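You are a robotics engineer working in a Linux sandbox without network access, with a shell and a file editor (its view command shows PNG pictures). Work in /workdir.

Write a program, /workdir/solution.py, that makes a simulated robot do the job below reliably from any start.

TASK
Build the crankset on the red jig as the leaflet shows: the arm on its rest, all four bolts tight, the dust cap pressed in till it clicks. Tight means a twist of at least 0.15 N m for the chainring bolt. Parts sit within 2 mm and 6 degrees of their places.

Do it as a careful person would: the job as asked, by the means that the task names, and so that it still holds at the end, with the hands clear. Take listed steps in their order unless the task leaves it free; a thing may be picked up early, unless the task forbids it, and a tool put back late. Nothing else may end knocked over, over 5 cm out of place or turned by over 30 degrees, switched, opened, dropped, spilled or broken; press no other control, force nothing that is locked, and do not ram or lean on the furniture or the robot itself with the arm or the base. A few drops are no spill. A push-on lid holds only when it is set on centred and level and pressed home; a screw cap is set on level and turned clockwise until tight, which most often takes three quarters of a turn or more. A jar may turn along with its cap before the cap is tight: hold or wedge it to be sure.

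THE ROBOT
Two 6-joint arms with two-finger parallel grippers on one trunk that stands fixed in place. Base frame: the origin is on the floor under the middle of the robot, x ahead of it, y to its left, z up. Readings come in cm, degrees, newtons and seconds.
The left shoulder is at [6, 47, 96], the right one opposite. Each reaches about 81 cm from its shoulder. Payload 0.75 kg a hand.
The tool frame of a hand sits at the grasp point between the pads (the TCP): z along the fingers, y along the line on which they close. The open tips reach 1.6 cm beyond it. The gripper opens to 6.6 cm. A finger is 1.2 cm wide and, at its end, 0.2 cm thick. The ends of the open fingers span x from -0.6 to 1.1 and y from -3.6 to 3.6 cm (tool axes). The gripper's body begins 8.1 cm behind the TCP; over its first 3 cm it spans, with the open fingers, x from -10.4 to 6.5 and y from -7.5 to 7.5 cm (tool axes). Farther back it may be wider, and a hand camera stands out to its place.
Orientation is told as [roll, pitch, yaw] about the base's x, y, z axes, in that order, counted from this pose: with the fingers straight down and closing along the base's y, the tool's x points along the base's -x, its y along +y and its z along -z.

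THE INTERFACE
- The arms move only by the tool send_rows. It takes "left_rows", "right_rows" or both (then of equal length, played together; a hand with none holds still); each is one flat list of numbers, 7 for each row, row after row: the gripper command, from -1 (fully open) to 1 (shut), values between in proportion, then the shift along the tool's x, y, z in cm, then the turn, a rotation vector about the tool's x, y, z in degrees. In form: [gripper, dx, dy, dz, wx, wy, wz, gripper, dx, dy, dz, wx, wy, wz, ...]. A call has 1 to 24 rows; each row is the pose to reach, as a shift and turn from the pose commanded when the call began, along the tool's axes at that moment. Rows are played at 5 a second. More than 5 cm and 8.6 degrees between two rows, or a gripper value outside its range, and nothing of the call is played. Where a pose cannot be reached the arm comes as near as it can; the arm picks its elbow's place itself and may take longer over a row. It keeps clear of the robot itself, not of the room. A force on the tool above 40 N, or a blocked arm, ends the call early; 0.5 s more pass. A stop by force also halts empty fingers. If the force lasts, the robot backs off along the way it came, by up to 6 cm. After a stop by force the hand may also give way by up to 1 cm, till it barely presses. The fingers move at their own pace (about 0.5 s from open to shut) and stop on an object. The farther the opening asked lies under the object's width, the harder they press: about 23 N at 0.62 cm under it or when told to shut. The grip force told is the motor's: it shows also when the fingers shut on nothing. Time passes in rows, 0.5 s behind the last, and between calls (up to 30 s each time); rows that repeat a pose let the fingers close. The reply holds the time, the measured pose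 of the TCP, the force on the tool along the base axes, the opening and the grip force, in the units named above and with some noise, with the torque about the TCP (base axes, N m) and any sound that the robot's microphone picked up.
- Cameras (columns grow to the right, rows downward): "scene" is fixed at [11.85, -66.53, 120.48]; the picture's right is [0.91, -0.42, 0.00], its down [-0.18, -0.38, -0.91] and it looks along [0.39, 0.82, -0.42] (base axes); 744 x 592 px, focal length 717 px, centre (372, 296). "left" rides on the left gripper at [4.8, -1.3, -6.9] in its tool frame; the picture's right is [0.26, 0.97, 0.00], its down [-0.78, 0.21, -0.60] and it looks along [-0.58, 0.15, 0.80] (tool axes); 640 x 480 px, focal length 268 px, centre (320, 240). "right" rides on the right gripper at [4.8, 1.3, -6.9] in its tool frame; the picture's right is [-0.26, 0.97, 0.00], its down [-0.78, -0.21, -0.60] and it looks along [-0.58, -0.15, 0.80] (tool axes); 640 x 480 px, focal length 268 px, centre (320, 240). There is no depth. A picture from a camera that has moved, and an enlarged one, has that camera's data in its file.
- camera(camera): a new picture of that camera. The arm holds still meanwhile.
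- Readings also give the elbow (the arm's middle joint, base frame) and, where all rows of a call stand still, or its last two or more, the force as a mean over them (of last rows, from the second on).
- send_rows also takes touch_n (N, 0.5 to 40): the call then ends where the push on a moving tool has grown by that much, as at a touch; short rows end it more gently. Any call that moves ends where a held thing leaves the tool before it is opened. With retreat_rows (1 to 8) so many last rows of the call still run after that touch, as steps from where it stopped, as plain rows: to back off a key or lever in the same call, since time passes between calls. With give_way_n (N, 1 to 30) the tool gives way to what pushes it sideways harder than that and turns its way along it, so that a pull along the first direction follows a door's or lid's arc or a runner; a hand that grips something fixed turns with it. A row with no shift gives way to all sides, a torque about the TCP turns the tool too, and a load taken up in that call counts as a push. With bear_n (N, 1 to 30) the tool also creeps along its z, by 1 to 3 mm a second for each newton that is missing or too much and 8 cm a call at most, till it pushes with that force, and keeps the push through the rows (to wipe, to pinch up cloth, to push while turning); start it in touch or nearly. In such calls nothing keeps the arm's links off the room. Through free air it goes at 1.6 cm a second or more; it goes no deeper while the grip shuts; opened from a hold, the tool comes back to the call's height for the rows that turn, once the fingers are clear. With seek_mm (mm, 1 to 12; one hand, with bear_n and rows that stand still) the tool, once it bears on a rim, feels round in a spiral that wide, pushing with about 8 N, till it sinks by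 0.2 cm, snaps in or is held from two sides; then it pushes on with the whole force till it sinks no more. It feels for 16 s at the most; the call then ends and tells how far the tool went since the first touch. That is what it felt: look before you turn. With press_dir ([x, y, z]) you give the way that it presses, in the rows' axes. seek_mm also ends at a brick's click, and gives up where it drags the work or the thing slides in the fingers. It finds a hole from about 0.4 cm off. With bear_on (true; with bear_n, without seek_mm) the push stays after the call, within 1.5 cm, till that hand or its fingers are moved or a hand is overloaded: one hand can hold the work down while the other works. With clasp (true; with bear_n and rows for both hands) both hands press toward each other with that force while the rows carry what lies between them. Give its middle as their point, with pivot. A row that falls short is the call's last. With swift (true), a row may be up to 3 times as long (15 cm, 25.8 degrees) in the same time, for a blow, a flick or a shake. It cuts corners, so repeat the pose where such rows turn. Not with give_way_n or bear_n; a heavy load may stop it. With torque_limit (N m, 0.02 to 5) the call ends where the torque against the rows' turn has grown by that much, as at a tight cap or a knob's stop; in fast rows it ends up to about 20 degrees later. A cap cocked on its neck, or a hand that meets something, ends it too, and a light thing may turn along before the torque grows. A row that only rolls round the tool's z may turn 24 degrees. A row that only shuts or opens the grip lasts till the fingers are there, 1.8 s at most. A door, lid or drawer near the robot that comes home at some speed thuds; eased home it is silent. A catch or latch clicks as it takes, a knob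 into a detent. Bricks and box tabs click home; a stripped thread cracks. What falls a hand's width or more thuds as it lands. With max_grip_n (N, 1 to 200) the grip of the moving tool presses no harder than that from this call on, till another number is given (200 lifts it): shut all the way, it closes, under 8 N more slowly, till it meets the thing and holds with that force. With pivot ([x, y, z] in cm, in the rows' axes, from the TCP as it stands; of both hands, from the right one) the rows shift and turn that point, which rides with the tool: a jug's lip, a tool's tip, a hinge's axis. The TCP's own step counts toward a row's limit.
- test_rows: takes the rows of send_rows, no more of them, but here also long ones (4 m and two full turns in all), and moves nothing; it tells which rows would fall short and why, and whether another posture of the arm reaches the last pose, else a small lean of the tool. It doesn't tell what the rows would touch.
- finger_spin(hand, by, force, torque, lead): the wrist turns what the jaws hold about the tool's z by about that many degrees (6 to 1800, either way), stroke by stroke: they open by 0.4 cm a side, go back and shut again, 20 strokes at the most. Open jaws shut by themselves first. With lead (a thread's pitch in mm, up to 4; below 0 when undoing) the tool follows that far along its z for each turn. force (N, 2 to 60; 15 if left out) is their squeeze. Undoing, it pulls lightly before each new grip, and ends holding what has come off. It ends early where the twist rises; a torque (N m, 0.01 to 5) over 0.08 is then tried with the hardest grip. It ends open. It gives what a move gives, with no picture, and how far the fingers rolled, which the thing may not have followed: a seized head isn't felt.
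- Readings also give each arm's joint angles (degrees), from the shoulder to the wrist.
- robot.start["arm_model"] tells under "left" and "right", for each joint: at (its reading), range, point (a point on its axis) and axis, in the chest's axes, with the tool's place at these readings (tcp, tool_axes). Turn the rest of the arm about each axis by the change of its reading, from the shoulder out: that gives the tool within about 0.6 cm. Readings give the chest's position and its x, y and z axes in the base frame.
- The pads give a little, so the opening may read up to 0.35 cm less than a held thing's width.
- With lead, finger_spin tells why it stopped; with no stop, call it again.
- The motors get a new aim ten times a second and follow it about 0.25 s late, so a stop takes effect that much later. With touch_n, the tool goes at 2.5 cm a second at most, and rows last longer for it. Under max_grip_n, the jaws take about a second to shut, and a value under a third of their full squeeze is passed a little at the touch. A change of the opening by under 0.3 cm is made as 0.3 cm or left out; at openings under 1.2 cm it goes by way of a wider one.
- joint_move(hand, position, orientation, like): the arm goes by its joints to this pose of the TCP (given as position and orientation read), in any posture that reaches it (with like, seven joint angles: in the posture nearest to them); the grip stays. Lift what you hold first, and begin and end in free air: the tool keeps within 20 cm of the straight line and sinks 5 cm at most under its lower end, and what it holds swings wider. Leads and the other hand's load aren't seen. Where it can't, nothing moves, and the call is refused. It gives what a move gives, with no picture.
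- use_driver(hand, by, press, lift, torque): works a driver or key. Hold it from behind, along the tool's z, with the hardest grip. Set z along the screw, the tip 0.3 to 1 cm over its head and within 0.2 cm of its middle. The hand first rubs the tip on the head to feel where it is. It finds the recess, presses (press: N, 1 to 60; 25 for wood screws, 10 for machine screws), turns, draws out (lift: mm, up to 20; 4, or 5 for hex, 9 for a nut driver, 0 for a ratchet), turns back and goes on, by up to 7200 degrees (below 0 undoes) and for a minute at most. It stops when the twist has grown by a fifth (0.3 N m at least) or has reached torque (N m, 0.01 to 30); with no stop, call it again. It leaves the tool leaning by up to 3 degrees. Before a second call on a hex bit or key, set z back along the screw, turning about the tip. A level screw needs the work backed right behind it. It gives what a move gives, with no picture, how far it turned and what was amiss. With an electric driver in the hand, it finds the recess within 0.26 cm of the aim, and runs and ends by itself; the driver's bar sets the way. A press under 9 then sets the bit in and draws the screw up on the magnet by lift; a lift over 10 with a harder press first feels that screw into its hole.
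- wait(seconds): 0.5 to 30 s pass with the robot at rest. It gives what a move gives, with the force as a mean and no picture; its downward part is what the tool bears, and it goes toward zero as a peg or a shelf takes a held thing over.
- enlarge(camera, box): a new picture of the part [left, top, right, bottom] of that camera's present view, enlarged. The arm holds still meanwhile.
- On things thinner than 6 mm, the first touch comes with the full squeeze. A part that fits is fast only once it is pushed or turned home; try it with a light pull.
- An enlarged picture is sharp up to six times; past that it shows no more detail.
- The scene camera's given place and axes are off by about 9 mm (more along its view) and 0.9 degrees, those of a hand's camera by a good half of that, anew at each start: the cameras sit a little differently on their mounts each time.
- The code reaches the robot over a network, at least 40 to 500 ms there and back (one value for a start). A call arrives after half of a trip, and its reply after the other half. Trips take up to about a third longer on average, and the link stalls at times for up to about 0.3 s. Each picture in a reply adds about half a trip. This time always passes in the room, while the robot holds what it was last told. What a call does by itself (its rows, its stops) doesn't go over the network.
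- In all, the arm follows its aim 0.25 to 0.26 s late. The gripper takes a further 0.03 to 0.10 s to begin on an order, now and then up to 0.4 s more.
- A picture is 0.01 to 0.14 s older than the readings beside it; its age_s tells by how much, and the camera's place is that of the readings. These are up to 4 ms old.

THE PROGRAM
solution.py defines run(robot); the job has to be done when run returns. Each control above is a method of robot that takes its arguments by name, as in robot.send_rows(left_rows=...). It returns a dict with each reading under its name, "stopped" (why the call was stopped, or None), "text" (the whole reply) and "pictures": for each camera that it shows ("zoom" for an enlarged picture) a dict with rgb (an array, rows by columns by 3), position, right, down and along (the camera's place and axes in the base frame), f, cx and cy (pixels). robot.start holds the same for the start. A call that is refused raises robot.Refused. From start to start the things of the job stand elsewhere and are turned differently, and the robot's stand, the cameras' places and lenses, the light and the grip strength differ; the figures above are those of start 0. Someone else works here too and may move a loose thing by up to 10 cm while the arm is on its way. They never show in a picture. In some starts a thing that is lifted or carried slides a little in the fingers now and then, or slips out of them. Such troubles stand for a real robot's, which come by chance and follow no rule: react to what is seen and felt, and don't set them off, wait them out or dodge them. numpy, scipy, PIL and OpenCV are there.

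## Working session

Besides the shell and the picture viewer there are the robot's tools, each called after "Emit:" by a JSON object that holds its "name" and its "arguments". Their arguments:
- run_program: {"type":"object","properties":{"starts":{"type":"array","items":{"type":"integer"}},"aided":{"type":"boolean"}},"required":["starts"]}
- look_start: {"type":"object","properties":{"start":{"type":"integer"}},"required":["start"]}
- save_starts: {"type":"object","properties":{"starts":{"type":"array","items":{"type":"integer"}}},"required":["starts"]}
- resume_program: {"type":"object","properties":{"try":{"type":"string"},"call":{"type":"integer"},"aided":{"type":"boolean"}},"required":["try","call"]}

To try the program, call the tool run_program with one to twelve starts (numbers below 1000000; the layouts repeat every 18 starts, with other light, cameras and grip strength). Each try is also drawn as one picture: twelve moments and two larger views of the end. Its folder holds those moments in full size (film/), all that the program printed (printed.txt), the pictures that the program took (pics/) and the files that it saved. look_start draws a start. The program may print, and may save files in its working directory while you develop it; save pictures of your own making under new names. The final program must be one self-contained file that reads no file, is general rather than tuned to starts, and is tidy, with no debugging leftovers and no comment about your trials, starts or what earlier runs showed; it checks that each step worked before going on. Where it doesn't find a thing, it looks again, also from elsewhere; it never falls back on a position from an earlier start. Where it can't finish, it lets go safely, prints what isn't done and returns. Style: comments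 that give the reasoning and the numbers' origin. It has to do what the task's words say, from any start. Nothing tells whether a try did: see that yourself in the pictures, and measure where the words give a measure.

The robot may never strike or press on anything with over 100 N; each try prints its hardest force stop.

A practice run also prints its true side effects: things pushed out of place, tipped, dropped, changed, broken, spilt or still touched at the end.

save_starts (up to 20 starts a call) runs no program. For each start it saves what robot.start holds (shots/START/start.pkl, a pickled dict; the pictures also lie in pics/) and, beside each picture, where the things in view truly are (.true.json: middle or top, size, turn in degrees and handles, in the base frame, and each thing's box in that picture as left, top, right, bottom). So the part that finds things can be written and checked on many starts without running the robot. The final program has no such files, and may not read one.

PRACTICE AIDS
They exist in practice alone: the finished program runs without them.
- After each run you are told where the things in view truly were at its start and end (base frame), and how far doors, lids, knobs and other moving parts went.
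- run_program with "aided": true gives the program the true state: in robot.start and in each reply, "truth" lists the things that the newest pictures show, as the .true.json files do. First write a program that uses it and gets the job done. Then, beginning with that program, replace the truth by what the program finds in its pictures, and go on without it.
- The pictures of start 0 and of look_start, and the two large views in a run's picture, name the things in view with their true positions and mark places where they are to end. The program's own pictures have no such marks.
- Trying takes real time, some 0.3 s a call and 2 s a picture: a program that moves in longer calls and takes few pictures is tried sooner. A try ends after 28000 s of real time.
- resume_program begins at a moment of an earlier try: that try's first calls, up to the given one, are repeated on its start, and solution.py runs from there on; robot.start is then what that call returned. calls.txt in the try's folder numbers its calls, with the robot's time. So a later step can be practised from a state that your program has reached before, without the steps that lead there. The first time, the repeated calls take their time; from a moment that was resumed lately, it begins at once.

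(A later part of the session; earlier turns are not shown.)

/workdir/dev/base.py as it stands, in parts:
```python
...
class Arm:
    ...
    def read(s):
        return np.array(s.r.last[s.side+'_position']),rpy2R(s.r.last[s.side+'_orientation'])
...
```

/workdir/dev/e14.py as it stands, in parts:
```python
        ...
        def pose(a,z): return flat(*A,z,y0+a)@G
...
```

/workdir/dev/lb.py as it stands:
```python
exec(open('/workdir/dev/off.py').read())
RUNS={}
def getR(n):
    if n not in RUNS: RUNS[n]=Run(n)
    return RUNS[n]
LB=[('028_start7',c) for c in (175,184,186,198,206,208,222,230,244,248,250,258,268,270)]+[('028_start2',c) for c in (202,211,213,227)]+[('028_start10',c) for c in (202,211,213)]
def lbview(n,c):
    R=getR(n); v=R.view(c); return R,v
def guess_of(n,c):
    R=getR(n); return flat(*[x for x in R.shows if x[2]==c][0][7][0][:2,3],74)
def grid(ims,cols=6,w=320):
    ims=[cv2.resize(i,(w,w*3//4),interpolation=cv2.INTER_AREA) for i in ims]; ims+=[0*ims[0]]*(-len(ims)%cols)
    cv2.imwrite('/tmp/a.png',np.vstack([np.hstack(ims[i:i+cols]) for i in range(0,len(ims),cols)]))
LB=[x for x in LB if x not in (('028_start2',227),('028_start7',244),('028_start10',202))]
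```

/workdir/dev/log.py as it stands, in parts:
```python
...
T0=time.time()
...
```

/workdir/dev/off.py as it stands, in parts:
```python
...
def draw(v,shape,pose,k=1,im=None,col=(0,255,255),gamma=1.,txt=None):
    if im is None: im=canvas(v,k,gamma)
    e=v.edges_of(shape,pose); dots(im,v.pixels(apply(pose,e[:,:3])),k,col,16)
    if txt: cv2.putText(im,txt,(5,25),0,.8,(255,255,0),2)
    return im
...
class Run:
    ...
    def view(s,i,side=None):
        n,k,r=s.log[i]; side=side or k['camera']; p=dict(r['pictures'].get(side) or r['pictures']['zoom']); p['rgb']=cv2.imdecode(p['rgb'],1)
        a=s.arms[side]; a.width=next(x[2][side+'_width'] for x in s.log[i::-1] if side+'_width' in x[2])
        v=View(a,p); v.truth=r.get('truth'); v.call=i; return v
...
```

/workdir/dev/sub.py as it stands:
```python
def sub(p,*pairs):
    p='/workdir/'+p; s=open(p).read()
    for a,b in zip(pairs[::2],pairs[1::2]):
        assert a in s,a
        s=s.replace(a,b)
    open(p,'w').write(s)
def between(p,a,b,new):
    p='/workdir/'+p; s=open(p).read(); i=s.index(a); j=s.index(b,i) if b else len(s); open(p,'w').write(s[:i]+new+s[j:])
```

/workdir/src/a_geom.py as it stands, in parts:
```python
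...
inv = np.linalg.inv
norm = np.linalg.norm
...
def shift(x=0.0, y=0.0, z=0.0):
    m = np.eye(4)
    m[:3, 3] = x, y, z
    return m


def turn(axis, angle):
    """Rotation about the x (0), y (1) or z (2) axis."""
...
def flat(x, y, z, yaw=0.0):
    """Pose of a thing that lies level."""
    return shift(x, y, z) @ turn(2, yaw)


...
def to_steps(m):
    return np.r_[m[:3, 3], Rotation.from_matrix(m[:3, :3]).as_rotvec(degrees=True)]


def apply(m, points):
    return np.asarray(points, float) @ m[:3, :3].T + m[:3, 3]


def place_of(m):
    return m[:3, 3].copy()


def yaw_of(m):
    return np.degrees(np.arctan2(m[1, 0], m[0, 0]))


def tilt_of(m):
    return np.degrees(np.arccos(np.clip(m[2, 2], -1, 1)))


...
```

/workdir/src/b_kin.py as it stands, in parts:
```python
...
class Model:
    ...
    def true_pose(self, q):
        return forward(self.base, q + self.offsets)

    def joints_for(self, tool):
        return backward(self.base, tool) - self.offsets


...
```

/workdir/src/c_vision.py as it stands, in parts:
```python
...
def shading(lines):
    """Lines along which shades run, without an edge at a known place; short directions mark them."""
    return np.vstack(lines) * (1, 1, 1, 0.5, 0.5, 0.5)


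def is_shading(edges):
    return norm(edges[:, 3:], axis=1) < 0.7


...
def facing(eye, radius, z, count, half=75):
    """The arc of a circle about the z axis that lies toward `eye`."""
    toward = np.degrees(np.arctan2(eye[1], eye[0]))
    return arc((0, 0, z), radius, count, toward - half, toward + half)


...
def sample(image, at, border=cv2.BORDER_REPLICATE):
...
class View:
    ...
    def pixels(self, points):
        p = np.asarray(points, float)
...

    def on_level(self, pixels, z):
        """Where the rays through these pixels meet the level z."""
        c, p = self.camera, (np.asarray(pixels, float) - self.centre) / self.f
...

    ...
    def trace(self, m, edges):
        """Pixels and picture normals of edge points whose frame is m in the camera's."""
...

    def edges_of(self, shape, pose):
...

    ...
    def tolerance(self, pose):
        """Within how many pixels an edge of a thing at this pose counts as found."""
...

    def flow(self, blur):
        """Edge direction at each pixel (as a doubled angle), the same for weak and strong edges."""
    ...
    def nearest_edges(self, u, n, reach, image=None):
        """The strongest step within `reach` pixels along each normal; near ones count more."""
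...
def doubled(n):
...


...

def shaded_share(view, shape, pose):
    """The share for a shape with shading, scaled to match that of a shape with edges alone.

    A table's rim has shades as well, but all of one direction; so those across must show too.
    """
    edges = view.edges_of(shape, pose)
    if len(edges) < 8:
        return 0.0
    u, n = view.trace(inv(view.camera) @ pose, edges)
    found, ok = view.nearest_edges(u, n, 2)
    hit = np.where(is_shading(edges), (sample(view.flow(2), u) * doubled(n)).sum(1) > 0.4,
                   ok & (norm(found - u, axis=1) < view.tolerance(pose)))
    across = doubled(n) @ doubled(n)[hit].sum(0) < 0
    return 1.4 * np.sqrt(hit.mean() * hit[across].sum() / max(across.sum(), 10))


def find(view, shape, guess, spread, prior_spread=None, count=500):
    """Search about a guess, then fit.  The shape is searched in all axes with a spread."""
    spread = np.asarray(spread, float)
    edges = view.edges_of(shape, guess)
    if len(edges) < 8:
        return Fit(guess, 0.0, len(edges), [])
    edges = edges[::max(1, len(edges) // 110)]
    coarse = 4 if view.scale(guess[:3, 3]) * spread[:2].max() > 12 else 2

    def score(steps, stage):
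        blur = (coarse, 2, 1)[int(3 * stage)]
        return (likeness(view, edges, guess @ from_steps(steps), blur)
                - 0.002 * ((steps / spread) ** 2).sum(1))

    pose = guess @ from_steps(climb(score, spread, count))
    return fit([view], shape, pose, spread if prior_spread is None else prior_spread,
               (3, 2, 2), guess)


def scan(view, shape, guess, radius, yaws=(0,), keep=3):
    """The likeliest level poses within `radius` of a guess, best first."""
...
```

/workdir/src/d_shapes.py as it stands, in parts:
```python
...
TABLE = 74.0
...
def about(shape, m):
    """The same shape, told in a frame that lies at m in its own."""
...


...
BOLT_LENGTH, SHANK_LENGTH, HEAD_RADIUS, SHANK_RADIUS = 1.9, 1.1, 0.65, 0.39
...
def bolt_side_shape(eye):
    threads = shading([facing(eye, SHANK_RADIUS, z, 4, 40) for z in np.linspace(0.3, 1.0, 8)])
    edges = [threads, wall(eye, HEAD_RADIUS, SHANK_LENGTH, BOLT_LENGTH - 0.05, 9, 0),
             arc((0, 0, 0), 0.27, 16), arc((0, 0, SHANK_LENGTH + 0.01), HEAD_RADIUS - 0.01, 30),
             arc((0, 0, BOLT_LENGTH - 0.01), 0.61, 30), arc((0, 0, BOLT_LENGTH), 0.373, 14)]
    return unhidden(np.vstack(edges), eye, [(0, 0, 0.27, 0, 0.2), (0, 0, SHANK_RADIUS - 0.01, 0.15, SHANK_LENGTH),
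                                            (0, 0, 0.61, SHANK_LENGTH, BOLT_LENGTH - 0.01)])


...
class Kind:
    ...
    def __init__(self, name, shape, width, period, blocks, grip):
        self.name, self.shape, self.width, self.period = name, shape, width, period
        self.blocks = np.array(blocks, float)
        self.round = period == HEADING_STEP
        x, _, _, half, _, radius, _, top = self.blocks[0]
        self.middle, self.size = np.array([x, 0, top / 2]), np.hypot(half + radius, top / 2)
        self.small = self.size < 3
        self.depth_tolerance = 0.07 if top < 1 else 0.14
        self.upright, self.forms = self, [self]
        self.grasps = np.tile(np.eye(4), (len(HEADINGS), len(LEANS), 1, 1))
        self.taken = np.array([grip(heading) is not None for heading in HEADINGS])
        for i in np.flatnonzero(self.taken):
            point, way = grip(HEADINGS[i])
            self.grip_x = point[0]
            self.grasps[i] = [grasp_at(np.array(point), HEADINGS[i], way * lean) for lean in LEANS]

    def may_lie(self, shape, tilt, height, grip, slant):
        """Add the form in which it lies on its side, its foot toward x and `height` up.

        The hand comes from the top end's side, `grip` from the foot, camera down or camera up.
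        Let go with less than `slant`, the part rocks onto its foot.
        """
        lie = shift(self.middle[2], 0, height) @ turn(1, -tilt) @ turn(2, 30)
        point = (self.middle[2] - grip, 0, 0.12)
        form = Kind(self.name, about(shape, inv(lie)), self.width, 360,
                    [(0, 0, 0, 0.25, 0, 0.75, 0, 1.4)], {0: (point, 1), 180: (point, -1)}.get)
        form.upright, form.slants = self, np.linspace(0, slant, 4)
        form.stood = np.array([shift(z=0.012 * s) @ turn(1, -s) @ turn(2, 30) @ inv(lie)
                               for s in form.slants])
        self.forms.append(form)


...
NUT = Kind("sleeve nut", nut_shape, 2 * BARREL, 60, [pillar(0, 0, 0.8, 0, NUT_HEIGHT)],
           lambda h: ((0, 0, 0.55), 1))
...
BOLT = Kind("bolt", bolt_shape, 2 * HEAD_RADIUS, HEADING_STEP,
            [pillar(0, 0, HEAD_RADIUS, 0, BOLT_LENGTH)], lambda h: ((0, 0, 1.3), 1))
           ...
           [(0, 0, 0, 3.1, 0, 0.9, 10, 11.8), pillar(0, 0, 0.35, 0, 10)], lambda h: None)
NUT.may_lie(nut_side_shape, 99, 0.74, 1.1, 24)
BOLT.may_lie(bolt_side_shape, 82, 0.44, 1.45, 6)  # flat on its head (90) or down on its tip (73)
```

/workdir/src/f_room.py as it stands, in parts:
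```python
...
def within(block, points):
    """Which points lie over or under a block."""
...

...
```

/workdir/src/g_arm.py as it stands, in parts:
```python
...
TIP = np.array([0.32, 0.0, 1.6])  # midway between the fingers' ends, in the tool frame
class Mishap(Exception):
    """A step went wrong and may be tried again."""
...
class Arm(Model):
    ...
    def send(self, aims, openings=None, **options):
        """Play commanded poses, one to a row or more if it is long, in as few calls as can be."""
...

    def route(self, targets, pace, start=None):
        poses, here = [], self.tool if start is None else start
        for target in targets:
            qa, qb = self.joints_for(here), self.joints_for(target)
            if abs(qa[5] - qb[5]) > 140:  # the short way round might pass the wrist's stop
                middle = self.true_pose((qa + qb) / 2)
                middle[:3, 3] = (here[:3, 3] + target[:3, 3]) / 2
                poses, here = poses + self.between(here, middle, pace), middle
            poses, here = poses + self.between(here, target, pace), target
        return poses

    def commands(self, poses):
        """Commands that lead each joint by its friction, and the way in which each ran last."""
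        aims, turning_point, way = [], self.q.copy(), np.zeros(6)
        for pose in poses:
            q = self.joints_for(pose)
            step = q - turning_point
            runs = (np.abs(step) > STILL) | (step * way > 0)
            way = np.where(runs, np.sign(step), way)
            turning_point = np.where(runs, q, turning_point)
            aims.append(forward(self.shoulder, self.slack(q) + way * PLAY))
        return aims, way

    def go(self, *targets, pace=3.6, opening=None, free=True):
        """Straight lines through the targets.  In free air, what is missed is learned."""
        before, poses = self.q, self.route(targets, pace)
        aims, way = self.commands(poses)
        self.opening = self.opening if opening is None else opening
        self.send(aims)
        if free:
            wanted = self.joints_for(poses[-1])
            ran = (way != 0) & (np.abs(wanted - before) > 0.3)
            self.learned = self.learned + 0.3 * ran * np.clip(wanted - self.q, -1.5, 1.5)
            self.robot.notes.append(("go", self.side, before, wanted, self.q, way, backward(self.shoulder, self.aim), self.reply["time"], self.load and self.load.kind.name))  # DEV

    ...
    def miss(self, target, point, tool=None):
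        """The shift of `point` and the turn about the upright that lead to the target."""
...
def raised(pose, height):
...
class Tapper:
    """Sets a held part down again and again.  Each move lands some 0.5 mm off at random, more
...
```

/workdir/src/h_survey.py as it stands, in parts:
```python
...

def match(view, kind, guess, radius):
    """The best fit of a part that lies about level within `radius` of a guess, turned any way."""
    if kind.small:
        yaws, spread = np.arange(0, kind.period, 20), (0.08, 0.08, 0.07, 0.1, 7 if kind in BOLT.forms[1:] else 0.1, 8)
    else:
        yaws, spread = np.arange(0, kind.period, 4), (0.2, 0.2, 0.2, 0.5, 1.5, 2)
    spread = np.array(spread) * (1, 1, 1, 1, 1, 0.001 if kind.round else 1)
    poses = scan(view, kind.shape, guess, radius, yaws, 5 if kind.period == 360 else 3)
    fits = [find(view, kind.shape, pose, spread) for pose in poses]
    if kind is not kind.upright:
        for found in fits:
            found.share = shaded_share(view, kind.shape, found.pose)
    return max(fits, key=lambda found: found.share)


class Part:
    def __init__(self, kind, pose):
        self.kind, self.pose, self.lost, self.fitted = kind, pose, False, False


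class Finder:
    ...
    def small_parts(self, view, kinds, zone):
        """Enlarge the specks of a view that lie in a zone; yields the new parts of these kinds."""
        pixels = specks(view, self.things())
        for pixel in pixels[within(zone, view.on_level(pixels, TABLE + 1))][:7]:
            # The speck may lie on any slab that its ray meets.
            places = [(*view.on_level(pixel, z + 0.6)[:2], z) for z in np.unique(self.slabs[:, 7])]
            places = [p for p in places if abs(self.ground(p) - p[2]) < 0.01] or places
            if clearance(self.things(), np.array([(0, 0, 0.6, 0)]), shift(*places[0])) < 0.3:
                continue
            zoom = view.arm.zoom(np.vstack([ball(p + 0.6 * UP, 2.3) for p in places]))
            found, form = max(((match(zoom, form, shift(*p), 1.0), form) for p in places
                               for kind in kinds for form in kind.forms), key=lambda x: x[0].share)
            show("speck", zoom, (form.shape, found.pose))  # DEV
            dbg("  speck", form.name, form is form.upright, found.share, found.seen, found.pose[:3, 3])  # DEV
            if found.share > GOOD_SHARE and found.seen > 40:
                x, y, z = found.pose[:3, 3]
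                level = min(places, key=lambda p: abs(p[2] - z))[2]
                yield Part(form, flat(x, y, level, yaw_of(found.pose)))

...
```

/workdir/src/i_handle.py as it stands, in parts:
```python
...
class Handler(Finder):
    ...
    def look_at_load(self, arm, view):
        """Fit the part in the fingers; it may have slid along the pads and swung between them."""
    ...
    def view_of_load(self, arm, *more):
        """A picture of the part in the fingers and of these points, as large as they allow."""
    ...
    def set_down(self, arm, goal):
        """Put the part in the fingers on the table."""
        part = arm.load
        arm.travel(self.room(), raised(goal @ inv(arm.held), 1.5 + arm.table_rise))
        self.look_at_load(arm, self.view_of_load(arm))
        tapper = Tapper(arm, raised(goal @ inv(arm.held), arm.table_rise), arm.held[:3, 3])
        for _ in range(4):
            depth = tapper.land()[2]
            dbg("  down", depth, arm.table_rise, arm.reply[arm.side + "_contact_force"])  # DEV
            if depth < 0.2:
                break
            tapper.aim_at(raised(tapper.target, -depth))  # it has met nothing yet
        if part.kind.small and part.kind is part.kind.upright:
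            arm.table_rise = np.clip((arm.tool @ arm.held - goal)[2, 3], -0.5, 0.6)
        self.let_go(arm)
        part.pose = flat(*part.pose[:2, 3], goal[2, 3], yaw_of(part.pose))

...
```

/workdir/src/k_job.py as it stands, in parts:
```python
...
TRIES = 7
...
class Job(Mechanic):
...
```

```bash
cd /workdir; python3 - <<'E'
exec(open('dev/sub.py').read())
sub('src/d_shapes.py','''    threads = shading([facing(eye, SHANK_RADIUS, z, 4, 40) for z in np.linspace(0.3, 1.0, 8)])
''','''    threads = rough([facing(eye, SHANK_RADIUS, z, 4, 40) for z in np.linspace(0.2, 0.9, 8)])
''')
sub('src/c_vision.py','''def is_shading(edges):''','''def rough(lines):
    """Points on a glittering surface, where edges run any way; they have no direction."""
    return np.vstack(lines) * (1, 1, 1, 0, 0, 0)


def is_shading(edges):''')
between('src/c_vision.py','def shaded_share(view, shape, pose):','def find(view','''def shaded_share(view, shape, pose):
    """The share for a shape with shading, scaled to match that of a shape with edges alone.

    A table's rim has shades as well, but all of one direction; so those across must show too.
    On a thread the edges' mean strength is 0.6 and more, on the bare table 0.1 to 0.3.
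    """
    edges = view.edges_of(shape, pose)
    u, n = view.trace(inv(view.camera) @ pose, edges)
    keep = n.any(1)
    if keep.sum() < 8:
        return 0.0
    glitter = 1.0 if keep.all() else min(1.0, norm(sample(view.flow(0), u[~keep]), axis=1).mean() / 0.65)
    edges, u, n = edges[keep], u[keep], n[keep]
    found, ok = view.nearest_edges(u, n, 2)
    hit = np.where(is_shading(edges), (sample(view.flow(2), u) * doubled(n)).sum(1) > 0.4,
                   ok & (norm(found - u, axis=1) < view.tolerance(pose)))
    across = doubled(n) @ doubled(n)[hit].sum(0) < 0
    return 1.4 * glitter * np.sqrt(hit.mean() * hit[across].sum() / max(across.sum(), 10))


''')
sub('src/h_survey.py','5 if kind.period == 360 else 3','8 if kind.period == 360 else 3')
E
python3 - <<'E'
exec(open('dev/lb.py').read())
ims=[]; F=BOLT.forms[1]
for n,c in LB:
    R,v=lbview(n,c); t=time.time(); f=match(v,F,guess_of(n,c),1.2)
    print(n,c,round(f.share,2),f.seen,round(f.pose[2,3]-74,2),round(to_steps(turn(2,-yaw_of(f.pose))@f.pose)[4],1),round(time.time()-t,1))
    ims.append(draw(v,F.shape,f.pose,txt=f'{c} {f.share:.2f}'))
out=[]
for c in (231,232,233,234,235,236,239,240,241,242,243,245,259,260,261,262,263,264,267):
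    R,v=lbview('028_start7',c); f=match(v,F,guess_of('028_start7',c),1.0); out.append(round(f.share,2))
print(out)
grid(ims)
E
```

```text
028_start7 175 1.16 88 0.1 -5.9 2.2
028_start7 184 0.74 89 0.13 -4.9 0.7
028_start7 186 0.89 88 0.15 -6.6 1.1
028_start7 198 0.83 90 0.17 -5.7 1.2
028_start7 206 0.65 89 0.14 -6.2 0.6
028_start7 208 0.95 74 0.16 -6.3 1.3
028_start7 222 0.83 90 0.14 -7.7 1.8
028_start7 230 0.87 89 -0.0 -7.3 0.7
028_start7 248 0.84 90 0.09 -5.2 0.6
028_start7 250 0.88 90 0.21 -6.2 1.2
028_start7 258 0.83 89 -0.06 -9.1 0.7
028_start7 268 1.02 90 0.08 -4.4 0.8
028_start7 270 0.86 90 0.2 -5.8 1.5
028_start2 202 0.59 89 0.07 -5.3 1.5
028_start2 211 0.66 89 0.03 9.4 0.6
028_start2 213 0.74 80 0.02 7.8 1.5
028_start10 211 0.31 90 -0.0 -13.0 0.7
028_start10 213 0.79 86 0.09 10.6 1.9
[np.float64(0.23), np.float64(0.55), np.float64(0.2), np.float64(0.12), np.float64(0.37), np.float64(0.25), np.float64(0.2), np.float64(0.26), np.float64(0.17), np.float64(0.2), np.float64(0.36), np.float64(0.34), np.float64(0.1), np.float64(0.42), np.float64(0.18), np.float64(0.33), np.float64(0.45), np.float64(0.15), np.float64(0.17)]
```

View /tmp/a.png

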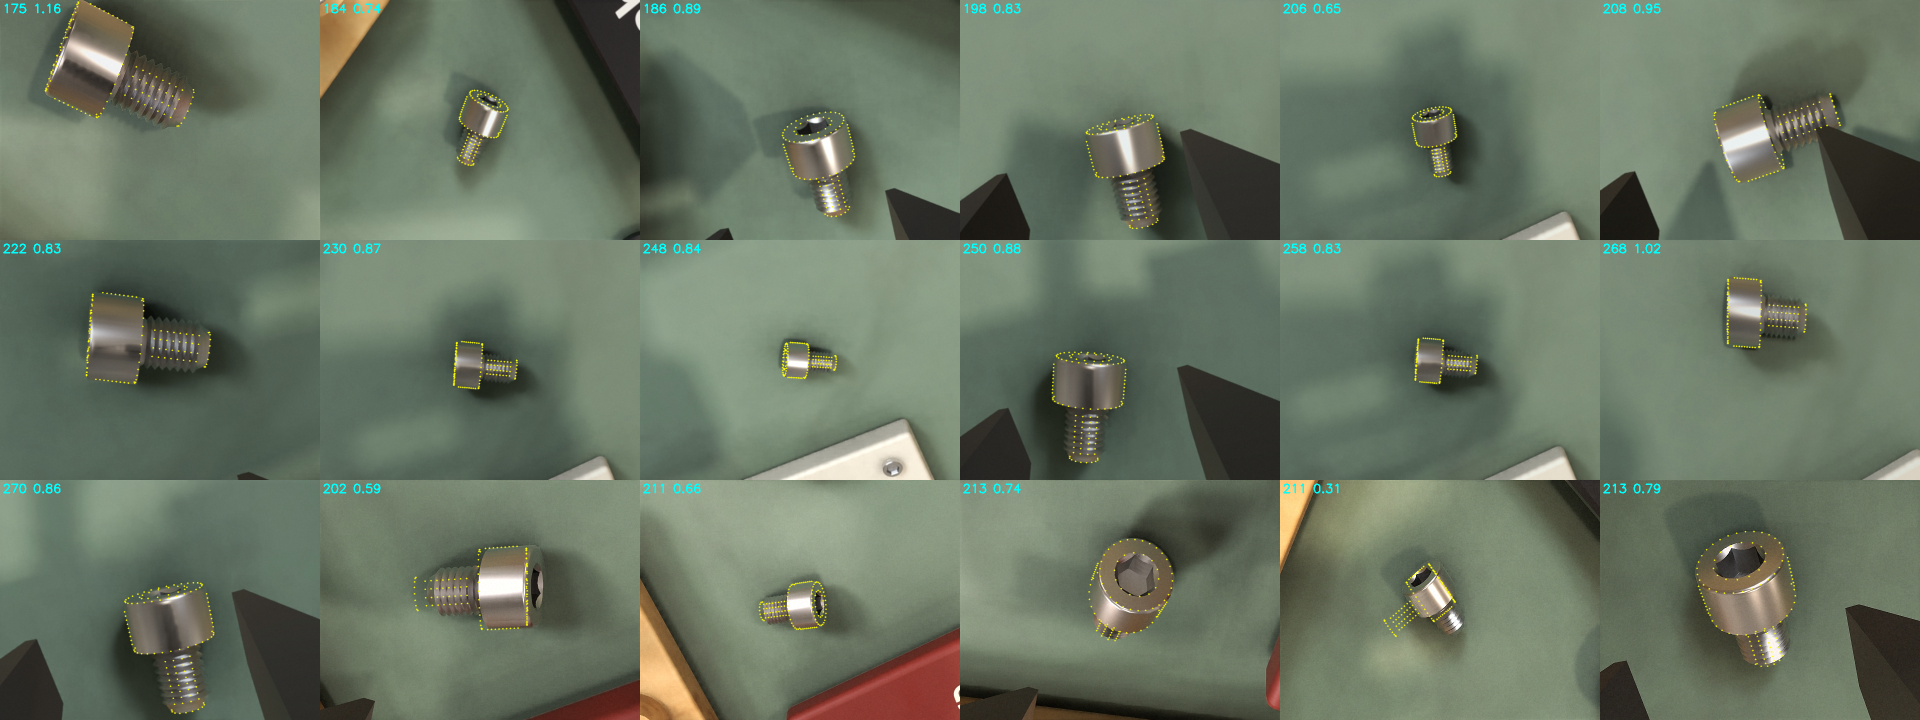

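```bash
cd /workdir; python3 - <<'E'
exec(open('dev/sub.py').read())
between('src/h_survey.py','def match(view, kind, guess, radius):','class Part:','''def match(view, kind, guess, radius):
    """The best fit of a part that lies about level within `radius` of a guess, turned any way."""
    if kind.small:
        yaws, spread = np.arange(0, kind.period, 20), [0.08, 0.08, 0.07, 0.1, 0.1 + kind.tilts[-1] / 3, 8]
    else:
        yaws, spread = np.arange(0, kind.period, 4), [0.2, 0.2, 0.2, 0.5, 1.5, 2]
    spread[5] *= 0.001 if kind.round else 1
    level, keep = flat(*guess[:3, 3], yaw_of(guess)), 5 if kind.period == 360 else 3
    fits = [find(view, kind.shape, pose @ turn(1, tilt), spread) for tilt in kind.tilts
            for pose in scan(view, about(kind.shape, turn(1, -tilt)), level, radius, yaws, keep)]
    if kind is not kind.upright:
        for found in fits:
            found.share = shaded_share(view, kind.shape, found.pose)
    return max(fits, key=lambda found: found.share)


''')
sub('src/d_shapes.py','self.upright, self.forms = self, [self]','self.upright, self.forms, self.tilts = self, [self], (0,)',
 'def may_lie(self, shape, tilt, height, grip, slant):','def may_lie(self, shape, tilts, height, grip, slant):',
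 '''        lie = shift(self.middle[2], 0, height) @ turn(1, -tilt) @ turn(2, 30)''','''        lie = shift(self.middle[2], 0, height) @ turn(1, -np.mean(tilts)) @ turn(2, 30)''',
 '''        form.upright, form.slants = self, np.linspace(0, slant, 4)
''','''        form.upright, form.tilts = self, np.mean(tilts) - tilts
''','for s in form.slants])','for s in np.linspace(0, slant, 4)])',
 'NUT.may_lie(nut_side_shape, 99,','NUT.may_lie(nut_side_shape, (99,),','BOLT.may_lie(bolt_side_shape, 82, 0.44, 1.45, 6)  # flat on its head (90) or down on its tip (73)','BOLT.may_lie(bolt_side_shape, (89, 73), 0.44, 1.45, 6)  # flat on its head, or down on its tip')
sub('src/h_survey.py','''        for pixel in pixels[within(zone, view.on_level(pixels, TABLE + 1))][:7]:
''','''        pixels = pixels[within(zone, view.on_level(pixels, TABLE + 1))][:7]
        for pixel in sorted(pixels, key=lambda p: norm(view.on_level(p, TABLE + 1)[:2] - zone[:2]) > 3):
''','''"""Enlarge the specks of a view that lie in a zone; yields the new parts of these kinds."""''','''"""Enlarge the specks in a zone, any at its middle first; yields new parts of these kinds."""''')
between('src/g_arm.py','    def route(self, targets, pace, start=None):','    def commands(self, poses):','''    def route(self, targets, pace, start=None):
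        """Long turns are split as the joints go, since the short way round may pass their stops."""
        poses, here = [], self.tool if start is None else start
        for target in targets:
            qa, qb, origin = self.joints_for(here), self.joints_for(target), place_of(here)
            pieces = int(np.abs(qa - qb)[[0, 3, 5]].sum() / 165) + 1
            for share in np.arange(1, pieces) / pieces:
                middle = self.true_pose(qa + share * (qb - qa))
                middle[:3, 3] = origin + share * (target[:3, 3] - origin)
                poses, here = poses + self.between(here, middle, pace), middle
            poses, here = poses + self.between(here, target, pace), target
        return poses

''')
sub('src/g_arm.py','''        self.send(aims)
        if free:
''','''        self.send(aims)
        if norm(self.miss(poses[-1], TIP) / (3, 3, 3, 12)) > 1:
            raise Mishap(f"the {self.side} hand has not arrived")
        if free:
''')
sub('src/i_handle.py','''        self.look_at_load(arm, self.view_of_load(arm))
        tapper = Tapper(''','''        self.look_at_load(arm, self.view_of_load(arm))
        if part.kind.upright is BOLT and tilt_of(arm.tool @ arm.held @ inv(goal)) > 2:  # it topples at 14
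            arm.go(raised(goal @ inv(arm.held), 1.2 + arm.table_rise), pace=1.0)
        tapper = Tapper(''')
E
grep -n "slants" src/*.py dev/*.py | head; python3 - <<'E'
exec(open('dev/lb.py').read())
ims=[]; F=BOLT.forms[1]; print(F.tilts, NUT.forms[1].tilts)
for n,c in LB:
    R,v=lbview(n,c); t=time.time(); f=match(v,F,guess_of(n,c),1.2)
    print(n,c,round(f.share,2),f.seen,round(yaw_of(f.pose)),round(f.pose[2,3]-74,2),round(to_steps(turn(2,-yaw_of(f.pose))@f.pose)[4],1),round(time.time()-t,1))
out=[]
for c in (231,232,233,234,235,236,239,240,241,242,243,245,259,260,261,262,263,264,267):
    R,v=lbview('028_start7',c); f=match(v,F,guess_of('028_start7',c),1.0); out.append(float(round(f.share,2)))
print(out)
# how large were the misses of past go() calls
for n in ('028_start2','028_start6','028_start7','028_start10','027_start29'):
    R=getR(n); m=[]
    for x in R.notes:
        if x[0]=='go':
            a=R.arms[x[1]]; A,B=a.true_pose(x[3]),a.true_pose(x[4]); m.append(norm(np.r_[apply(A,TIP)-apply(B,TIP),to_steps(A@inv(B))[5]]/(3,3,3,12)))
    print(n,len(m),np.sort(m)[-8:])
E
```

```text
[-8.  8.] [0.]
028_start7 175 1.12 88 18 0.08 -6.9 4.1
028_start7 184 0.74 89 20 0.1 -6.2 1.1
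028_start7 186 0.84 88 19 0.13 -7.5 2.2
028_start7 198 0.83 90 -15 0.15 -6.7 2.0
028_start7 206 0.64 89 -16 0.12 -7.4 1.0
028_start7 208 1.01 90 -16 0.07 1.5 2.3
028_start7 222 0.92 90 56 0.14 -9.0 3.3
028_start7 230 0.87 89 59 0.01 -8.5 1.0
028_start7 248 0.72 90 63 0.04 -12.4 0.9
028_start7 250 0.88 90 58 0.19 -7.3 2.1
028_start7 258 0.72 89 59 -0.02 -10.1 1.2
028_start7 268 1.02 84 58 0.04 -7.8 1.5
028_start7 270 0.86 90 58 0.18 -6.9 2.7
028_start2 202 0.86 89 -102 0.01 9.4 2.8
028_start2 211 0.87 89 -103 0.06 8.9 1.1
028_start2 213 0.81 79 -103 0.04 6.9 3.0
028_start10 211 0.79 88 66 0.1 8.8 1.2
028_start10 213 0.77 86 66 0.08 9.7 3.5
[0.23, 0.57, 0.13, 0.38, 0.31, 0.15, 0.1, 0.35, 0.14, 0.27, 0.43, 0.28, 0.09, 0.65, 0.36, 0.33, 0.44, 0.16, 0.14]
028_start2 61 [0.1  0.11 0.12 0.14 0.15 0.16 0.16 0.31]
028_start6 45 [0.82 1.35 1.45 1.69 2.23 3.33 7.2  7.5 ]
028_start7 74 [0.14 0.14 0.14 0.15 0.17 0.18 0.19 0.29]
028_start10 77 [0.14 0.15 0.15 0.15 0.16 0.16 0.17 0.2 ]
027_start29 20 [0.11 0.11 0.12 0.12 0.13 0.14 0.14 0.19]
```

```bash
cd /workdir; cat src/j_key.py dev/main.py dev/log.py dev/mk.sh
```

```text
# ---------------------------------------------------------------------------------------------
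# The hex key.  Only the right arm reaches its holder and only the left one the jig, so it is
# handed over: the right hand takes the handle's end from the side, the left its middle.  The left
# hand leans, so that its camera sees the tip past the handle and so that it reaches farther.
# ---------------------------------------------------------------------------------------------

HANDLE = shift(z=HANDLE_HEIGHT)
RIGHT_ON_KEY = grasp_at(np.array([-2.3, 0, 10.45]), 0, 82)
LEFT_ON_KEY = [shift(-0.3) @ HANDLE @ tool_axes(180, lean) @ shift(-0.32, 0, -0.9)
               for lean in range(28, 45, 4)]
MEETING = flat(32, 1, TABLE + 11, 68)  # easy for both arms, and the tip clears the crankset
KEY_OPENING = KEY.width + 2.0
TWIST = 0.3  # N m: twice what is asked, since the wrist's friction blurs the reading by 0.05
TWIST_STEPS = np.arange(4, 41, 4)  # the key's play and all that gives add up to some 25 degrees


class Mechanic(Handler):
    def __init__(self, robot):
        super().__init__(robot)
        self.board = self.left_to_right = None

    def has_key(self, arm):
        return arm.load is not None and arm.load.kind is KEY

    def take_key(self):
        arm, stand = self.right, self.board @ KEY_STAND
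        self.park(self.left)
        if arm.bend > 0:
            self.park(arm)
            arm.bend = -1
            arm.anchor(LEVEL_HAND)
        target = stand @ RIGHT_ON_KEY
        arm.go(raised(target, 8), raised(target, 3.5), opening=KEY_OPENING)
        arm.go(raised(target, 2), raised(target, 1), target, pace=1.5)
        arm.grip(0)
        dbg("  key gripped", arm.miss(target, TIP), arm.width)  # DEV
        if not self.holds(arm, KEY):
            raise Mishap("the hex key is not in the fingers")
        arm.load, arm.held = Part(KEY, stand), inv(arm.tool) @ stand
        arm.go(raised(arm.tool, 2), raised(arm.tool, 6), raised(arm.tool, 10), pace=1.5, free=False)

    def see_key(self, guess, spread):
        """The key's pose, as the left camera sees it."""
        view = self.left.look()
        found = find(view, about(key_shape, HANDLE), guess @ HANDLE,
                     (spread, spread, spread, 1, 1.5, 1.5), count=1200)
        show("key", view, (key_shape, found.pose @ inv(HANDLE)))  # DEV
        dbg("  key", found.share, to_steps(inv(guess @ HANDLE) @ found.pose))  # DEV
        if found.share < 0.4:
            raise Mishap("the hex key is not to be seen")
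        return found.pose @ inv(HANDLE)

    def pass_key(self, giver, taker, key, grasp):
        """The taker comes along its fingers; the giver lets go only when the taker holds."""
        taker.go(key @ grasp @ shift(z=-2), key @ grasp, pace=1.5)
        taker.grip(0)
        dbg("  passed", to_steps(inv(taker.tool) @ key @ grasp), taker.width)  # DEV
        if not self.holds(taker, KEY):
            raise Mishap("the hex key was not handed over")
        # The pads square the handle, but leave it where it was along them.
        off = to_steps(inv(taker.tool) @ key @ grasp) * (1, 0, 1, 0, 1, 0)
        taker.load, taker.held, giver.load = giver.load, from_steps(off) @ inv(grasp), None
        giver.grip(KEY_OPENING)
        giver.go(giver.tool @ shift(z=-2), giver.tool @ shift(z=-5), pace=2, free=False)

    def twist_costs(self, top, grasp, yaws):
        """How awkward it is to twist the key on a bolt's head, beginning at each of these yaws."""
        tools = np.array([[flat(*top, yaw - turned) @ grasp for turned in (0, 15, 30)] for yaw in yaws])
        return self.left.strain(tools, 0.5).max(1)

    def key_to_left(self, tops):
        """The left hand takes the key with the lean that suits the bolts' heads at `tops`."""
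        left, right = self.arms
        if not right.load:
            raise Unreachable("the hex key is not at hand")
        yaws = np.arange(0, 360, 10)
        grasp = min(LEFT_ON_KEY, key=lambda g: sum(
            self.twist_costs(top, g, yaws).reshape(6, -1).min(0).clip(0, 9).mean() for top in tops))
        right.go(MEETING @ inv(right.held))
        key = right.tool @ right.held
        left.go(raised(key @ grasp @ shift(z=-7), 3), key @ grasp @ shift(z=-7), opening=KEY_OPENING)
        key = self.see_key(key, 0.6)
        left.go(key @ grasp @ shift(z=-5))
        key = self.see_key(key, 0.15)
        self.left_to_right = right.tool @ right.held @ inv(key)
        self.pass_key(right, left, key, grasp)
        right.go(right.tool @ shift(z=-6))

    def see_head(self, view, bolt):
        """The pose of a seated bolt, with x toward a corner of its recess."""
        found = find(view, head_shape, bolt, (0.12, 0.12, 0.05, 0.1, 0.1, 0.01))
        if found.share < 0.4:
            raise Mishap("a bolt's head is not to be seen")
        poses = np.array([found.pose @ turn(2, yaw) for yaw in range(0, 60, 3)])
        scores = [likeness(view, view.edges_of(recess_shape, pose), pose[None], 1)[0] for pose in poses]
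        found = fit([view], lambda eye: np.vstack([head_shape(eye), recess_shape(eye)]),
                    poses[np.argmax(scores)], (0.03, 0.03, 0.02, 0.1, 0.1, 3), (3, 2, 2))
        dbg("  head", found.share, max(scores), found.pose[:3, 3] - bolt[:3, 3], "phase", yaw_of(found.pose) % 60)  # DEV
        return flat(*found.pose[:3, 3], yaw_of(found.pose))

    def see_tip(self, view):
        """The key sways in the fingers, about the pads."""
        arm = self.left
        pads = inv(arm.held) @ PADS
        found = find(view, about(key_shape, pads), view.tool @ PADS, (0.005, 0.005, 0.005, 0.5, 0.8, 0.01))
        dbg("  tip", found.share, to_steps(inv(view.tool @ PADS) @ found.pose))  # DEV
        if found.share > 0.4:
            arm.held = inv(view.tool) @ found.pose @ inv(pads)

    def seat_key(self, part):
        """Tap the key into a bolt's recess, 0.38 cm deep.  Head and tip are measured in one picture,
        which leaves the tip's place along the line of sight open; a touch on the head tells that."""
        arm, yaw = self.left, None
        for spin in (0, 2.5, -2.5, 0, 5, -5):
            for _ in range(3):
                top = apply(part.pose, BOLT_LENGTH * UP)
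                yaws = np.arange(0, 360, 10) if yaw is None else yaw_of(part.pose) + np.arange(0, 360, 60)
                cost = self.twist_costs(top, inv(arm.held), yaws)
                if not np.isfinite(cost.min()):
                    raise Unreachable("the hex key does not reach a bolt")
                last, yaw = yaw, yaws[np.argmin(cost)]
                hover = flat(*(top + 1.4 * UP), yaw + spin) @ inv(arm.held)
                if last is None:
                    arm.travel(self.room(), raised(hover, 1.5), hover)
                    self.look_at_load(arm, self.view_of_load(arm))
                else:
                    arm.go(raised(arm.tool, max(0, hover[2, 3] - arm.tool[2, 3])), hover, pace=2, free=False)
                view = arm.zoom(np.vstack([ball(top, 1.1), ball(apply(arm.tool @ arm.held, UP), 1.2)]))
                part.pose = self.see_head(view, part.pose)
                self.see_tip(view)
                show("aim", view, (key_shape, view.tool @ arm.held), (head_shape, part.pose), (recess_shape, part.pose))  # DEV
                if abs(wrap(yaw_of(part.pose) - yaw, 60)) < 4 and last is not None:
                    break
            top, yaw = apply(part.pose, BOLT_LENGTH * UP), yaw + wrap(yaw_of(part.pose) - yaw, 60)
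            sight = top - view.camera[:3, 3]
            ledge = shift(*(0.3 * sight * (1, 1, 0) / norm(sight[:2])))
            mouth = flat(*top, yaw + spin)
            arm.go(raised(ledge @ mouth, 0.7) @ inv(arm.held), pace=1.0)
            tapper = Tapper(arm, ledge @ mouth @ inv(arm.held), arm.held[:3, 3])
            depth = tapper.feel(0.3)
            arm.held = shift(*(arm.tool[:3, :3].T @ sight * depth / sight[2])) @ arm.held
            dbg("  felt", depth, "tilt", tilt_of(arm.tool @ arm.held))  # DEV
            tapper.point = arm.held[:3, 3]
            tapper.aim_at(mouth @ inv(arm.held))
            for _ in range(7):
                if tapper.tap(0.3, 0.4)[2] > 0.2:
                    return
        raise Mishap("the hex key does not go into a bolt")

    def twist_key(self):
        """Turn the seated key step by step, ease it off and draw it out; gives the highest twist.

        The last wrist joint bears the twist, less by the cosine of the hand's lean.
        """
        arm, start = self.left, self.left.tool
        tip, width, twists = shift(*apply(start, arm.held[:3, 3])), arm.width, []

        def hand(angle, height):
            return raised(tip @ turn(2, -angle) @ inv(tip) @ start, height)

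        def twist_at(aim):
            arm.send([aim] * 3)
            dbg("   twist", np.dot(arm.reply["left_ft_torque"], arm.tool[:3, 2]) / start[2, 2], "w", arm.width, "yaw", yaw_of(arm.tool @ arm.held), "lag", backward(arm.shoulder, aim)[5] - arm.q[5], apply(arm.tool, arm.held[:3, 3]) - tip[:3, 3], TRUTH(tip[:3, 3]))  # DEV
            return np.dot(arm.reply["left_ft_torque"], arm.tool[:3, 2]) / start[2, 2]

        for angle, aim in zip(TWIST_STEPS, arm.commands([hand(a, -0.25) for a in TWIST_STEPS])[0]):
            twists.append(twist_at(aim))
            if twists[-1] > TWIST or arm.width > width + 0.15:  # the handle pries the fingers apart
                break
        show("twisted", arm.zoom(ball(tip[:3, 3], 1.3)), (key_shape, arm.tool @ arm.held))  # DEV
        for angle in angle - np.arange(4, 21, 3):
            if twist_at(arm.commands([hand(angle, -0.1)])[0][0]) < 0.03:
                break
        arm.go(hand(angle, 0.4), hand(angle, 1.8), pace=0.4, free=False)
        dbg("   out", TRUTH(tip[:3, 3]))  # DEV
        return max(twists)

    def key_to_right(self):
        left, right = self.arms
        if not self.has_key(left):
            return
        meeting = inv(self.left_to_right) @ MEETING
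        left.travel(self.room(), meeting @ inv(left.held))
        self.look_at_load(left, self.view_of_load(left))
        key = self.left_to_right @ left.tool @ left.held
        right.go(key @ RIGHT_ON_KEY @ shift(z=-5), opening=KEY_OPENING)
        self.pass_key(left, right, key, RIGHT_ON_KEY)
        key = self.see_key(inv(self.left_to_right) @ right.tool @ right.held, 0.15)
        right.held = inv(right.tool) @ self.left_to_right @ key

    def return_key(self):
        arm, stand = self.right, self.board @ KEY_STAND
        if not self.has_key(arm):
            return
        self.park(self.left)
        home = stand @ inv(arm.held)
        arm.go(raised(home, 10), raised(home, HOLDER_DEPTH + 1))
        for aside in [np.zeros(3)] * 3 + list(polar(0.1 * np.sqrt(np.arange(2, 20)), 137.5 * np.arange(18))):
            over = shift(*aside) @ raised(home, HOLDER_DEPTH)
            arm.go(raised(over, 0.6), raised(over, -0.8), pace=0.4, free=False)
            miss = arm.miss(raised(over, -0.8), arm.held[:3, 3])
            dbg("  key tap", miss)  # DEV
            if miss[2] > -0.35:
                break
        else:
            raise Mishap("the hex key does not go into its holder")
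        arm.go(raised(home, 0.3), pace=1.0, free=False)
        arm.load = None
        arm.grip(KEY_OPENING)
        arm.go(raised(arm.tool, 3), raised(arm.tool, 6), free=False)



    def abandon_key(self):
        """A key that will not go back is let go with its tip on the table or the empty board."""
        for arm in filter(self.has_key, self.arms):
            self.use(arm)
            if arm is self.left:
                places, cost = self.spots(Part(BOLT, np.eye(4)), [arm])
            else:
                places, cost = self.board @ shift(2, 0, BOARD_TOP)[None], np.zeros(1)
            tools = places[:, None] @ np.array([turn(2, a) @ inv(arm.held) for a in range(0, 360, 15)])
            cost = cost[:, None] + arm.strain(tools)
            target = tools[np.unravel_index(np.argmin(cost), cost.shape)]
            arm.go(raised(target, 9), raised(target, 2), target, pace=2)
            arm.load = None
            arm.grip(6.6)
            arm.go(arm.tool @ shift(z=-4), free=False)


import traceback
KINDS=[f for k in(NUT,SPACER,BOLT,CAP,SMALL_RING,LARGE_RING,CRANK,KEY) for f in k.forms]
class Pk(pickle.Pickler):
    def persistent_id(s,o):
        if isinstance(o,Kind): return ('k',KINDS.index(o))
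        if isinstance(o,Log): return ('r',0)
        if isinstance(o,dict) and 'left_position' in o: return ('y',0)
        for c in (Job,Arm,Part):
            if o is c: return ('c',c.__name__)
class Un(pickle.Unpickler):
    def persistent_load(s,p): return KINDS[p[1]] if p[0]=='k' else ROBOT if p[0]=='r' else ROBOT.start if p[0]=='y' else globals()[p[1]]
def run(robot):
    robot=Log(robot); first=0
    try:
        job=Job(robot)
        if RESUME: job,first=Un(open(RESUME,'rb')).load()
        steps=job.steps(); i=first
        try:
            for i in ORDER(job,steps,first):
                Pk(open('ck%02d_%d.pkl'%(i,robot.n),'wb')).dump((job,i)); dbg('==',i,steps[i][0]); robot.save()
                try: job.persist(*steps[i][2:])
                except Mishap as e:
                    if steps[i][1]: raise
                    print('SKIP',steps[i][0],e); dbg('SKIP',e)
            print('DONE')
        except Mishap as e: print('GIVE UP at',steps[i][0],e); dbg('GIVE UP',e)
        job.withdraw(); dbg('END')
    except Exception: print(traceback.format_exc()[-900:])
    finally: robot.save()
def ORDER(job,steps,first): return range(first,len(steps))
RESUME=None
import pickle, time
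np.set_printoptions(precision=2,suppress=True,linewidth=170)
def light(r):
    r=dict(r); r['pictures']={c:{**p,'rgb':cv2.imencode('.jpg',np.ascontiguousarray(p['rgb']),[cv2.IMWRITE_JPEG_QUALITY,97,cv2.IMWRITE_JPEG_SAMPLING_FACTOR,0x111111])[1]} for c,p in r.get('pictures',{}).items()}; return r
class Log:
    def __init__(s,robot):
        s.r=robot; s.f=open('log.pk','wb'); pickle.dump(('start',{},light(robot.start)),s.f); s.start=robot.start; s.Refused=robot.Refused; s.last=robot.start; s.notes=[]; s.truth=robot.start.get('truth'); s.n=0
        global ROBOT; ROBOT=s
    def __getattr__(s,n):
        f=getattr(s.r,n)
        def g(**k):
            r=f(**k); pickle.dump((n,k,light(r)),s.f); s.f.flush(); s.n+=1
            if 'left_position' in r: s.last=r
            if r.get('truth'): s.truth=r['truth']
            return r
        return g
    def things(s,name): return [t for t in s.truth or () if t['name']==name]
    def nearest(s,name,p): return min(s.things(name),key=lambda t:norm(np.array(t['centre'])-p),default=None)
    def save(s):
        pickle.dump(s.notes,open('notes.pkl','wb'))
_D=open('dbg.txt','w')
def dbg(*a): print('[%d %.0f %.0fm]'%(ROBOT.n,ROBOT.last['time'],(time.time()-T0)/60),*[round(float(x),3) if isinstance(x,(float,np.floating)) else x for x in a],file=_D,flush=True)
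def TRUTH(p):
    return [(t['yaw'],t['tilt'],t['foot_top_z'][0]) for t in (ROBOT.nearest(n,p) for n in('chainring bolt','sleeve nut','t-handle hex key')) if t and norm((np.array(t['centre'])-p)[:2])<2]
T0=time.time()
def canvas(v,gamma=.7):
    return (255*(np.ascontiguousarray(v.rgb[...,::-1])/255.)**gamma).astype('u1')
def show(name,v,*items):
    im=canvas(v)
    for (shape,pose),col in zip(items,((0,255,255),(255,255,0),(255,0,255),(0,255,0),(0,0,255))*3):
        e=v.edges_of(shape,pose)
        for a in v.pixels(apply(pose,e[:,:3])): cv2.circle(im,(int(a[0]*16),int(a[1]*16)),18,col,-1,cv2.LINE_AA,4)
    cv2.imwrite('v%04d_%s.jpg'%(ROBOT.n,name),im)
    ROBOT.notes.append(('show',name,ROBOT.n,v.arm.side,v.arm.offsets,v.arm.mount,v.arm.gains,[p for s,p in items],v.arm.base))
#!/bin/bash
cd /workdir; cat src/[a-y]_*.py dev/log.py "$@" > solution.py; python3 -m py_compile solution.py
```

```bash
cd /workdir; cat > dev/e22.py <<'E'
def _steps(job):
    return [(s[0],s[1] and not s[0].startswith('running'),*s[2:]) for s in _S(job)]
_S=Job.steps; Job.steps=_steps; TRIES=5
class Late(Exception): pass
_dbg=dbg
def dbg(*a):
    _dbg(*a)
    if time.time()-T0>LIMIT*60: raise Late('wall time')
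LIMIT=100
E
dev/mk.sh dev/main.py dev/e22.py
(for i in $(seq 1 12); do sleep 100; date; top -bn1 | head -12 | tail -6 | cut -c1-90; done > /tmp/mon.txt 2>&1 &)
```

```text
(no output)
```

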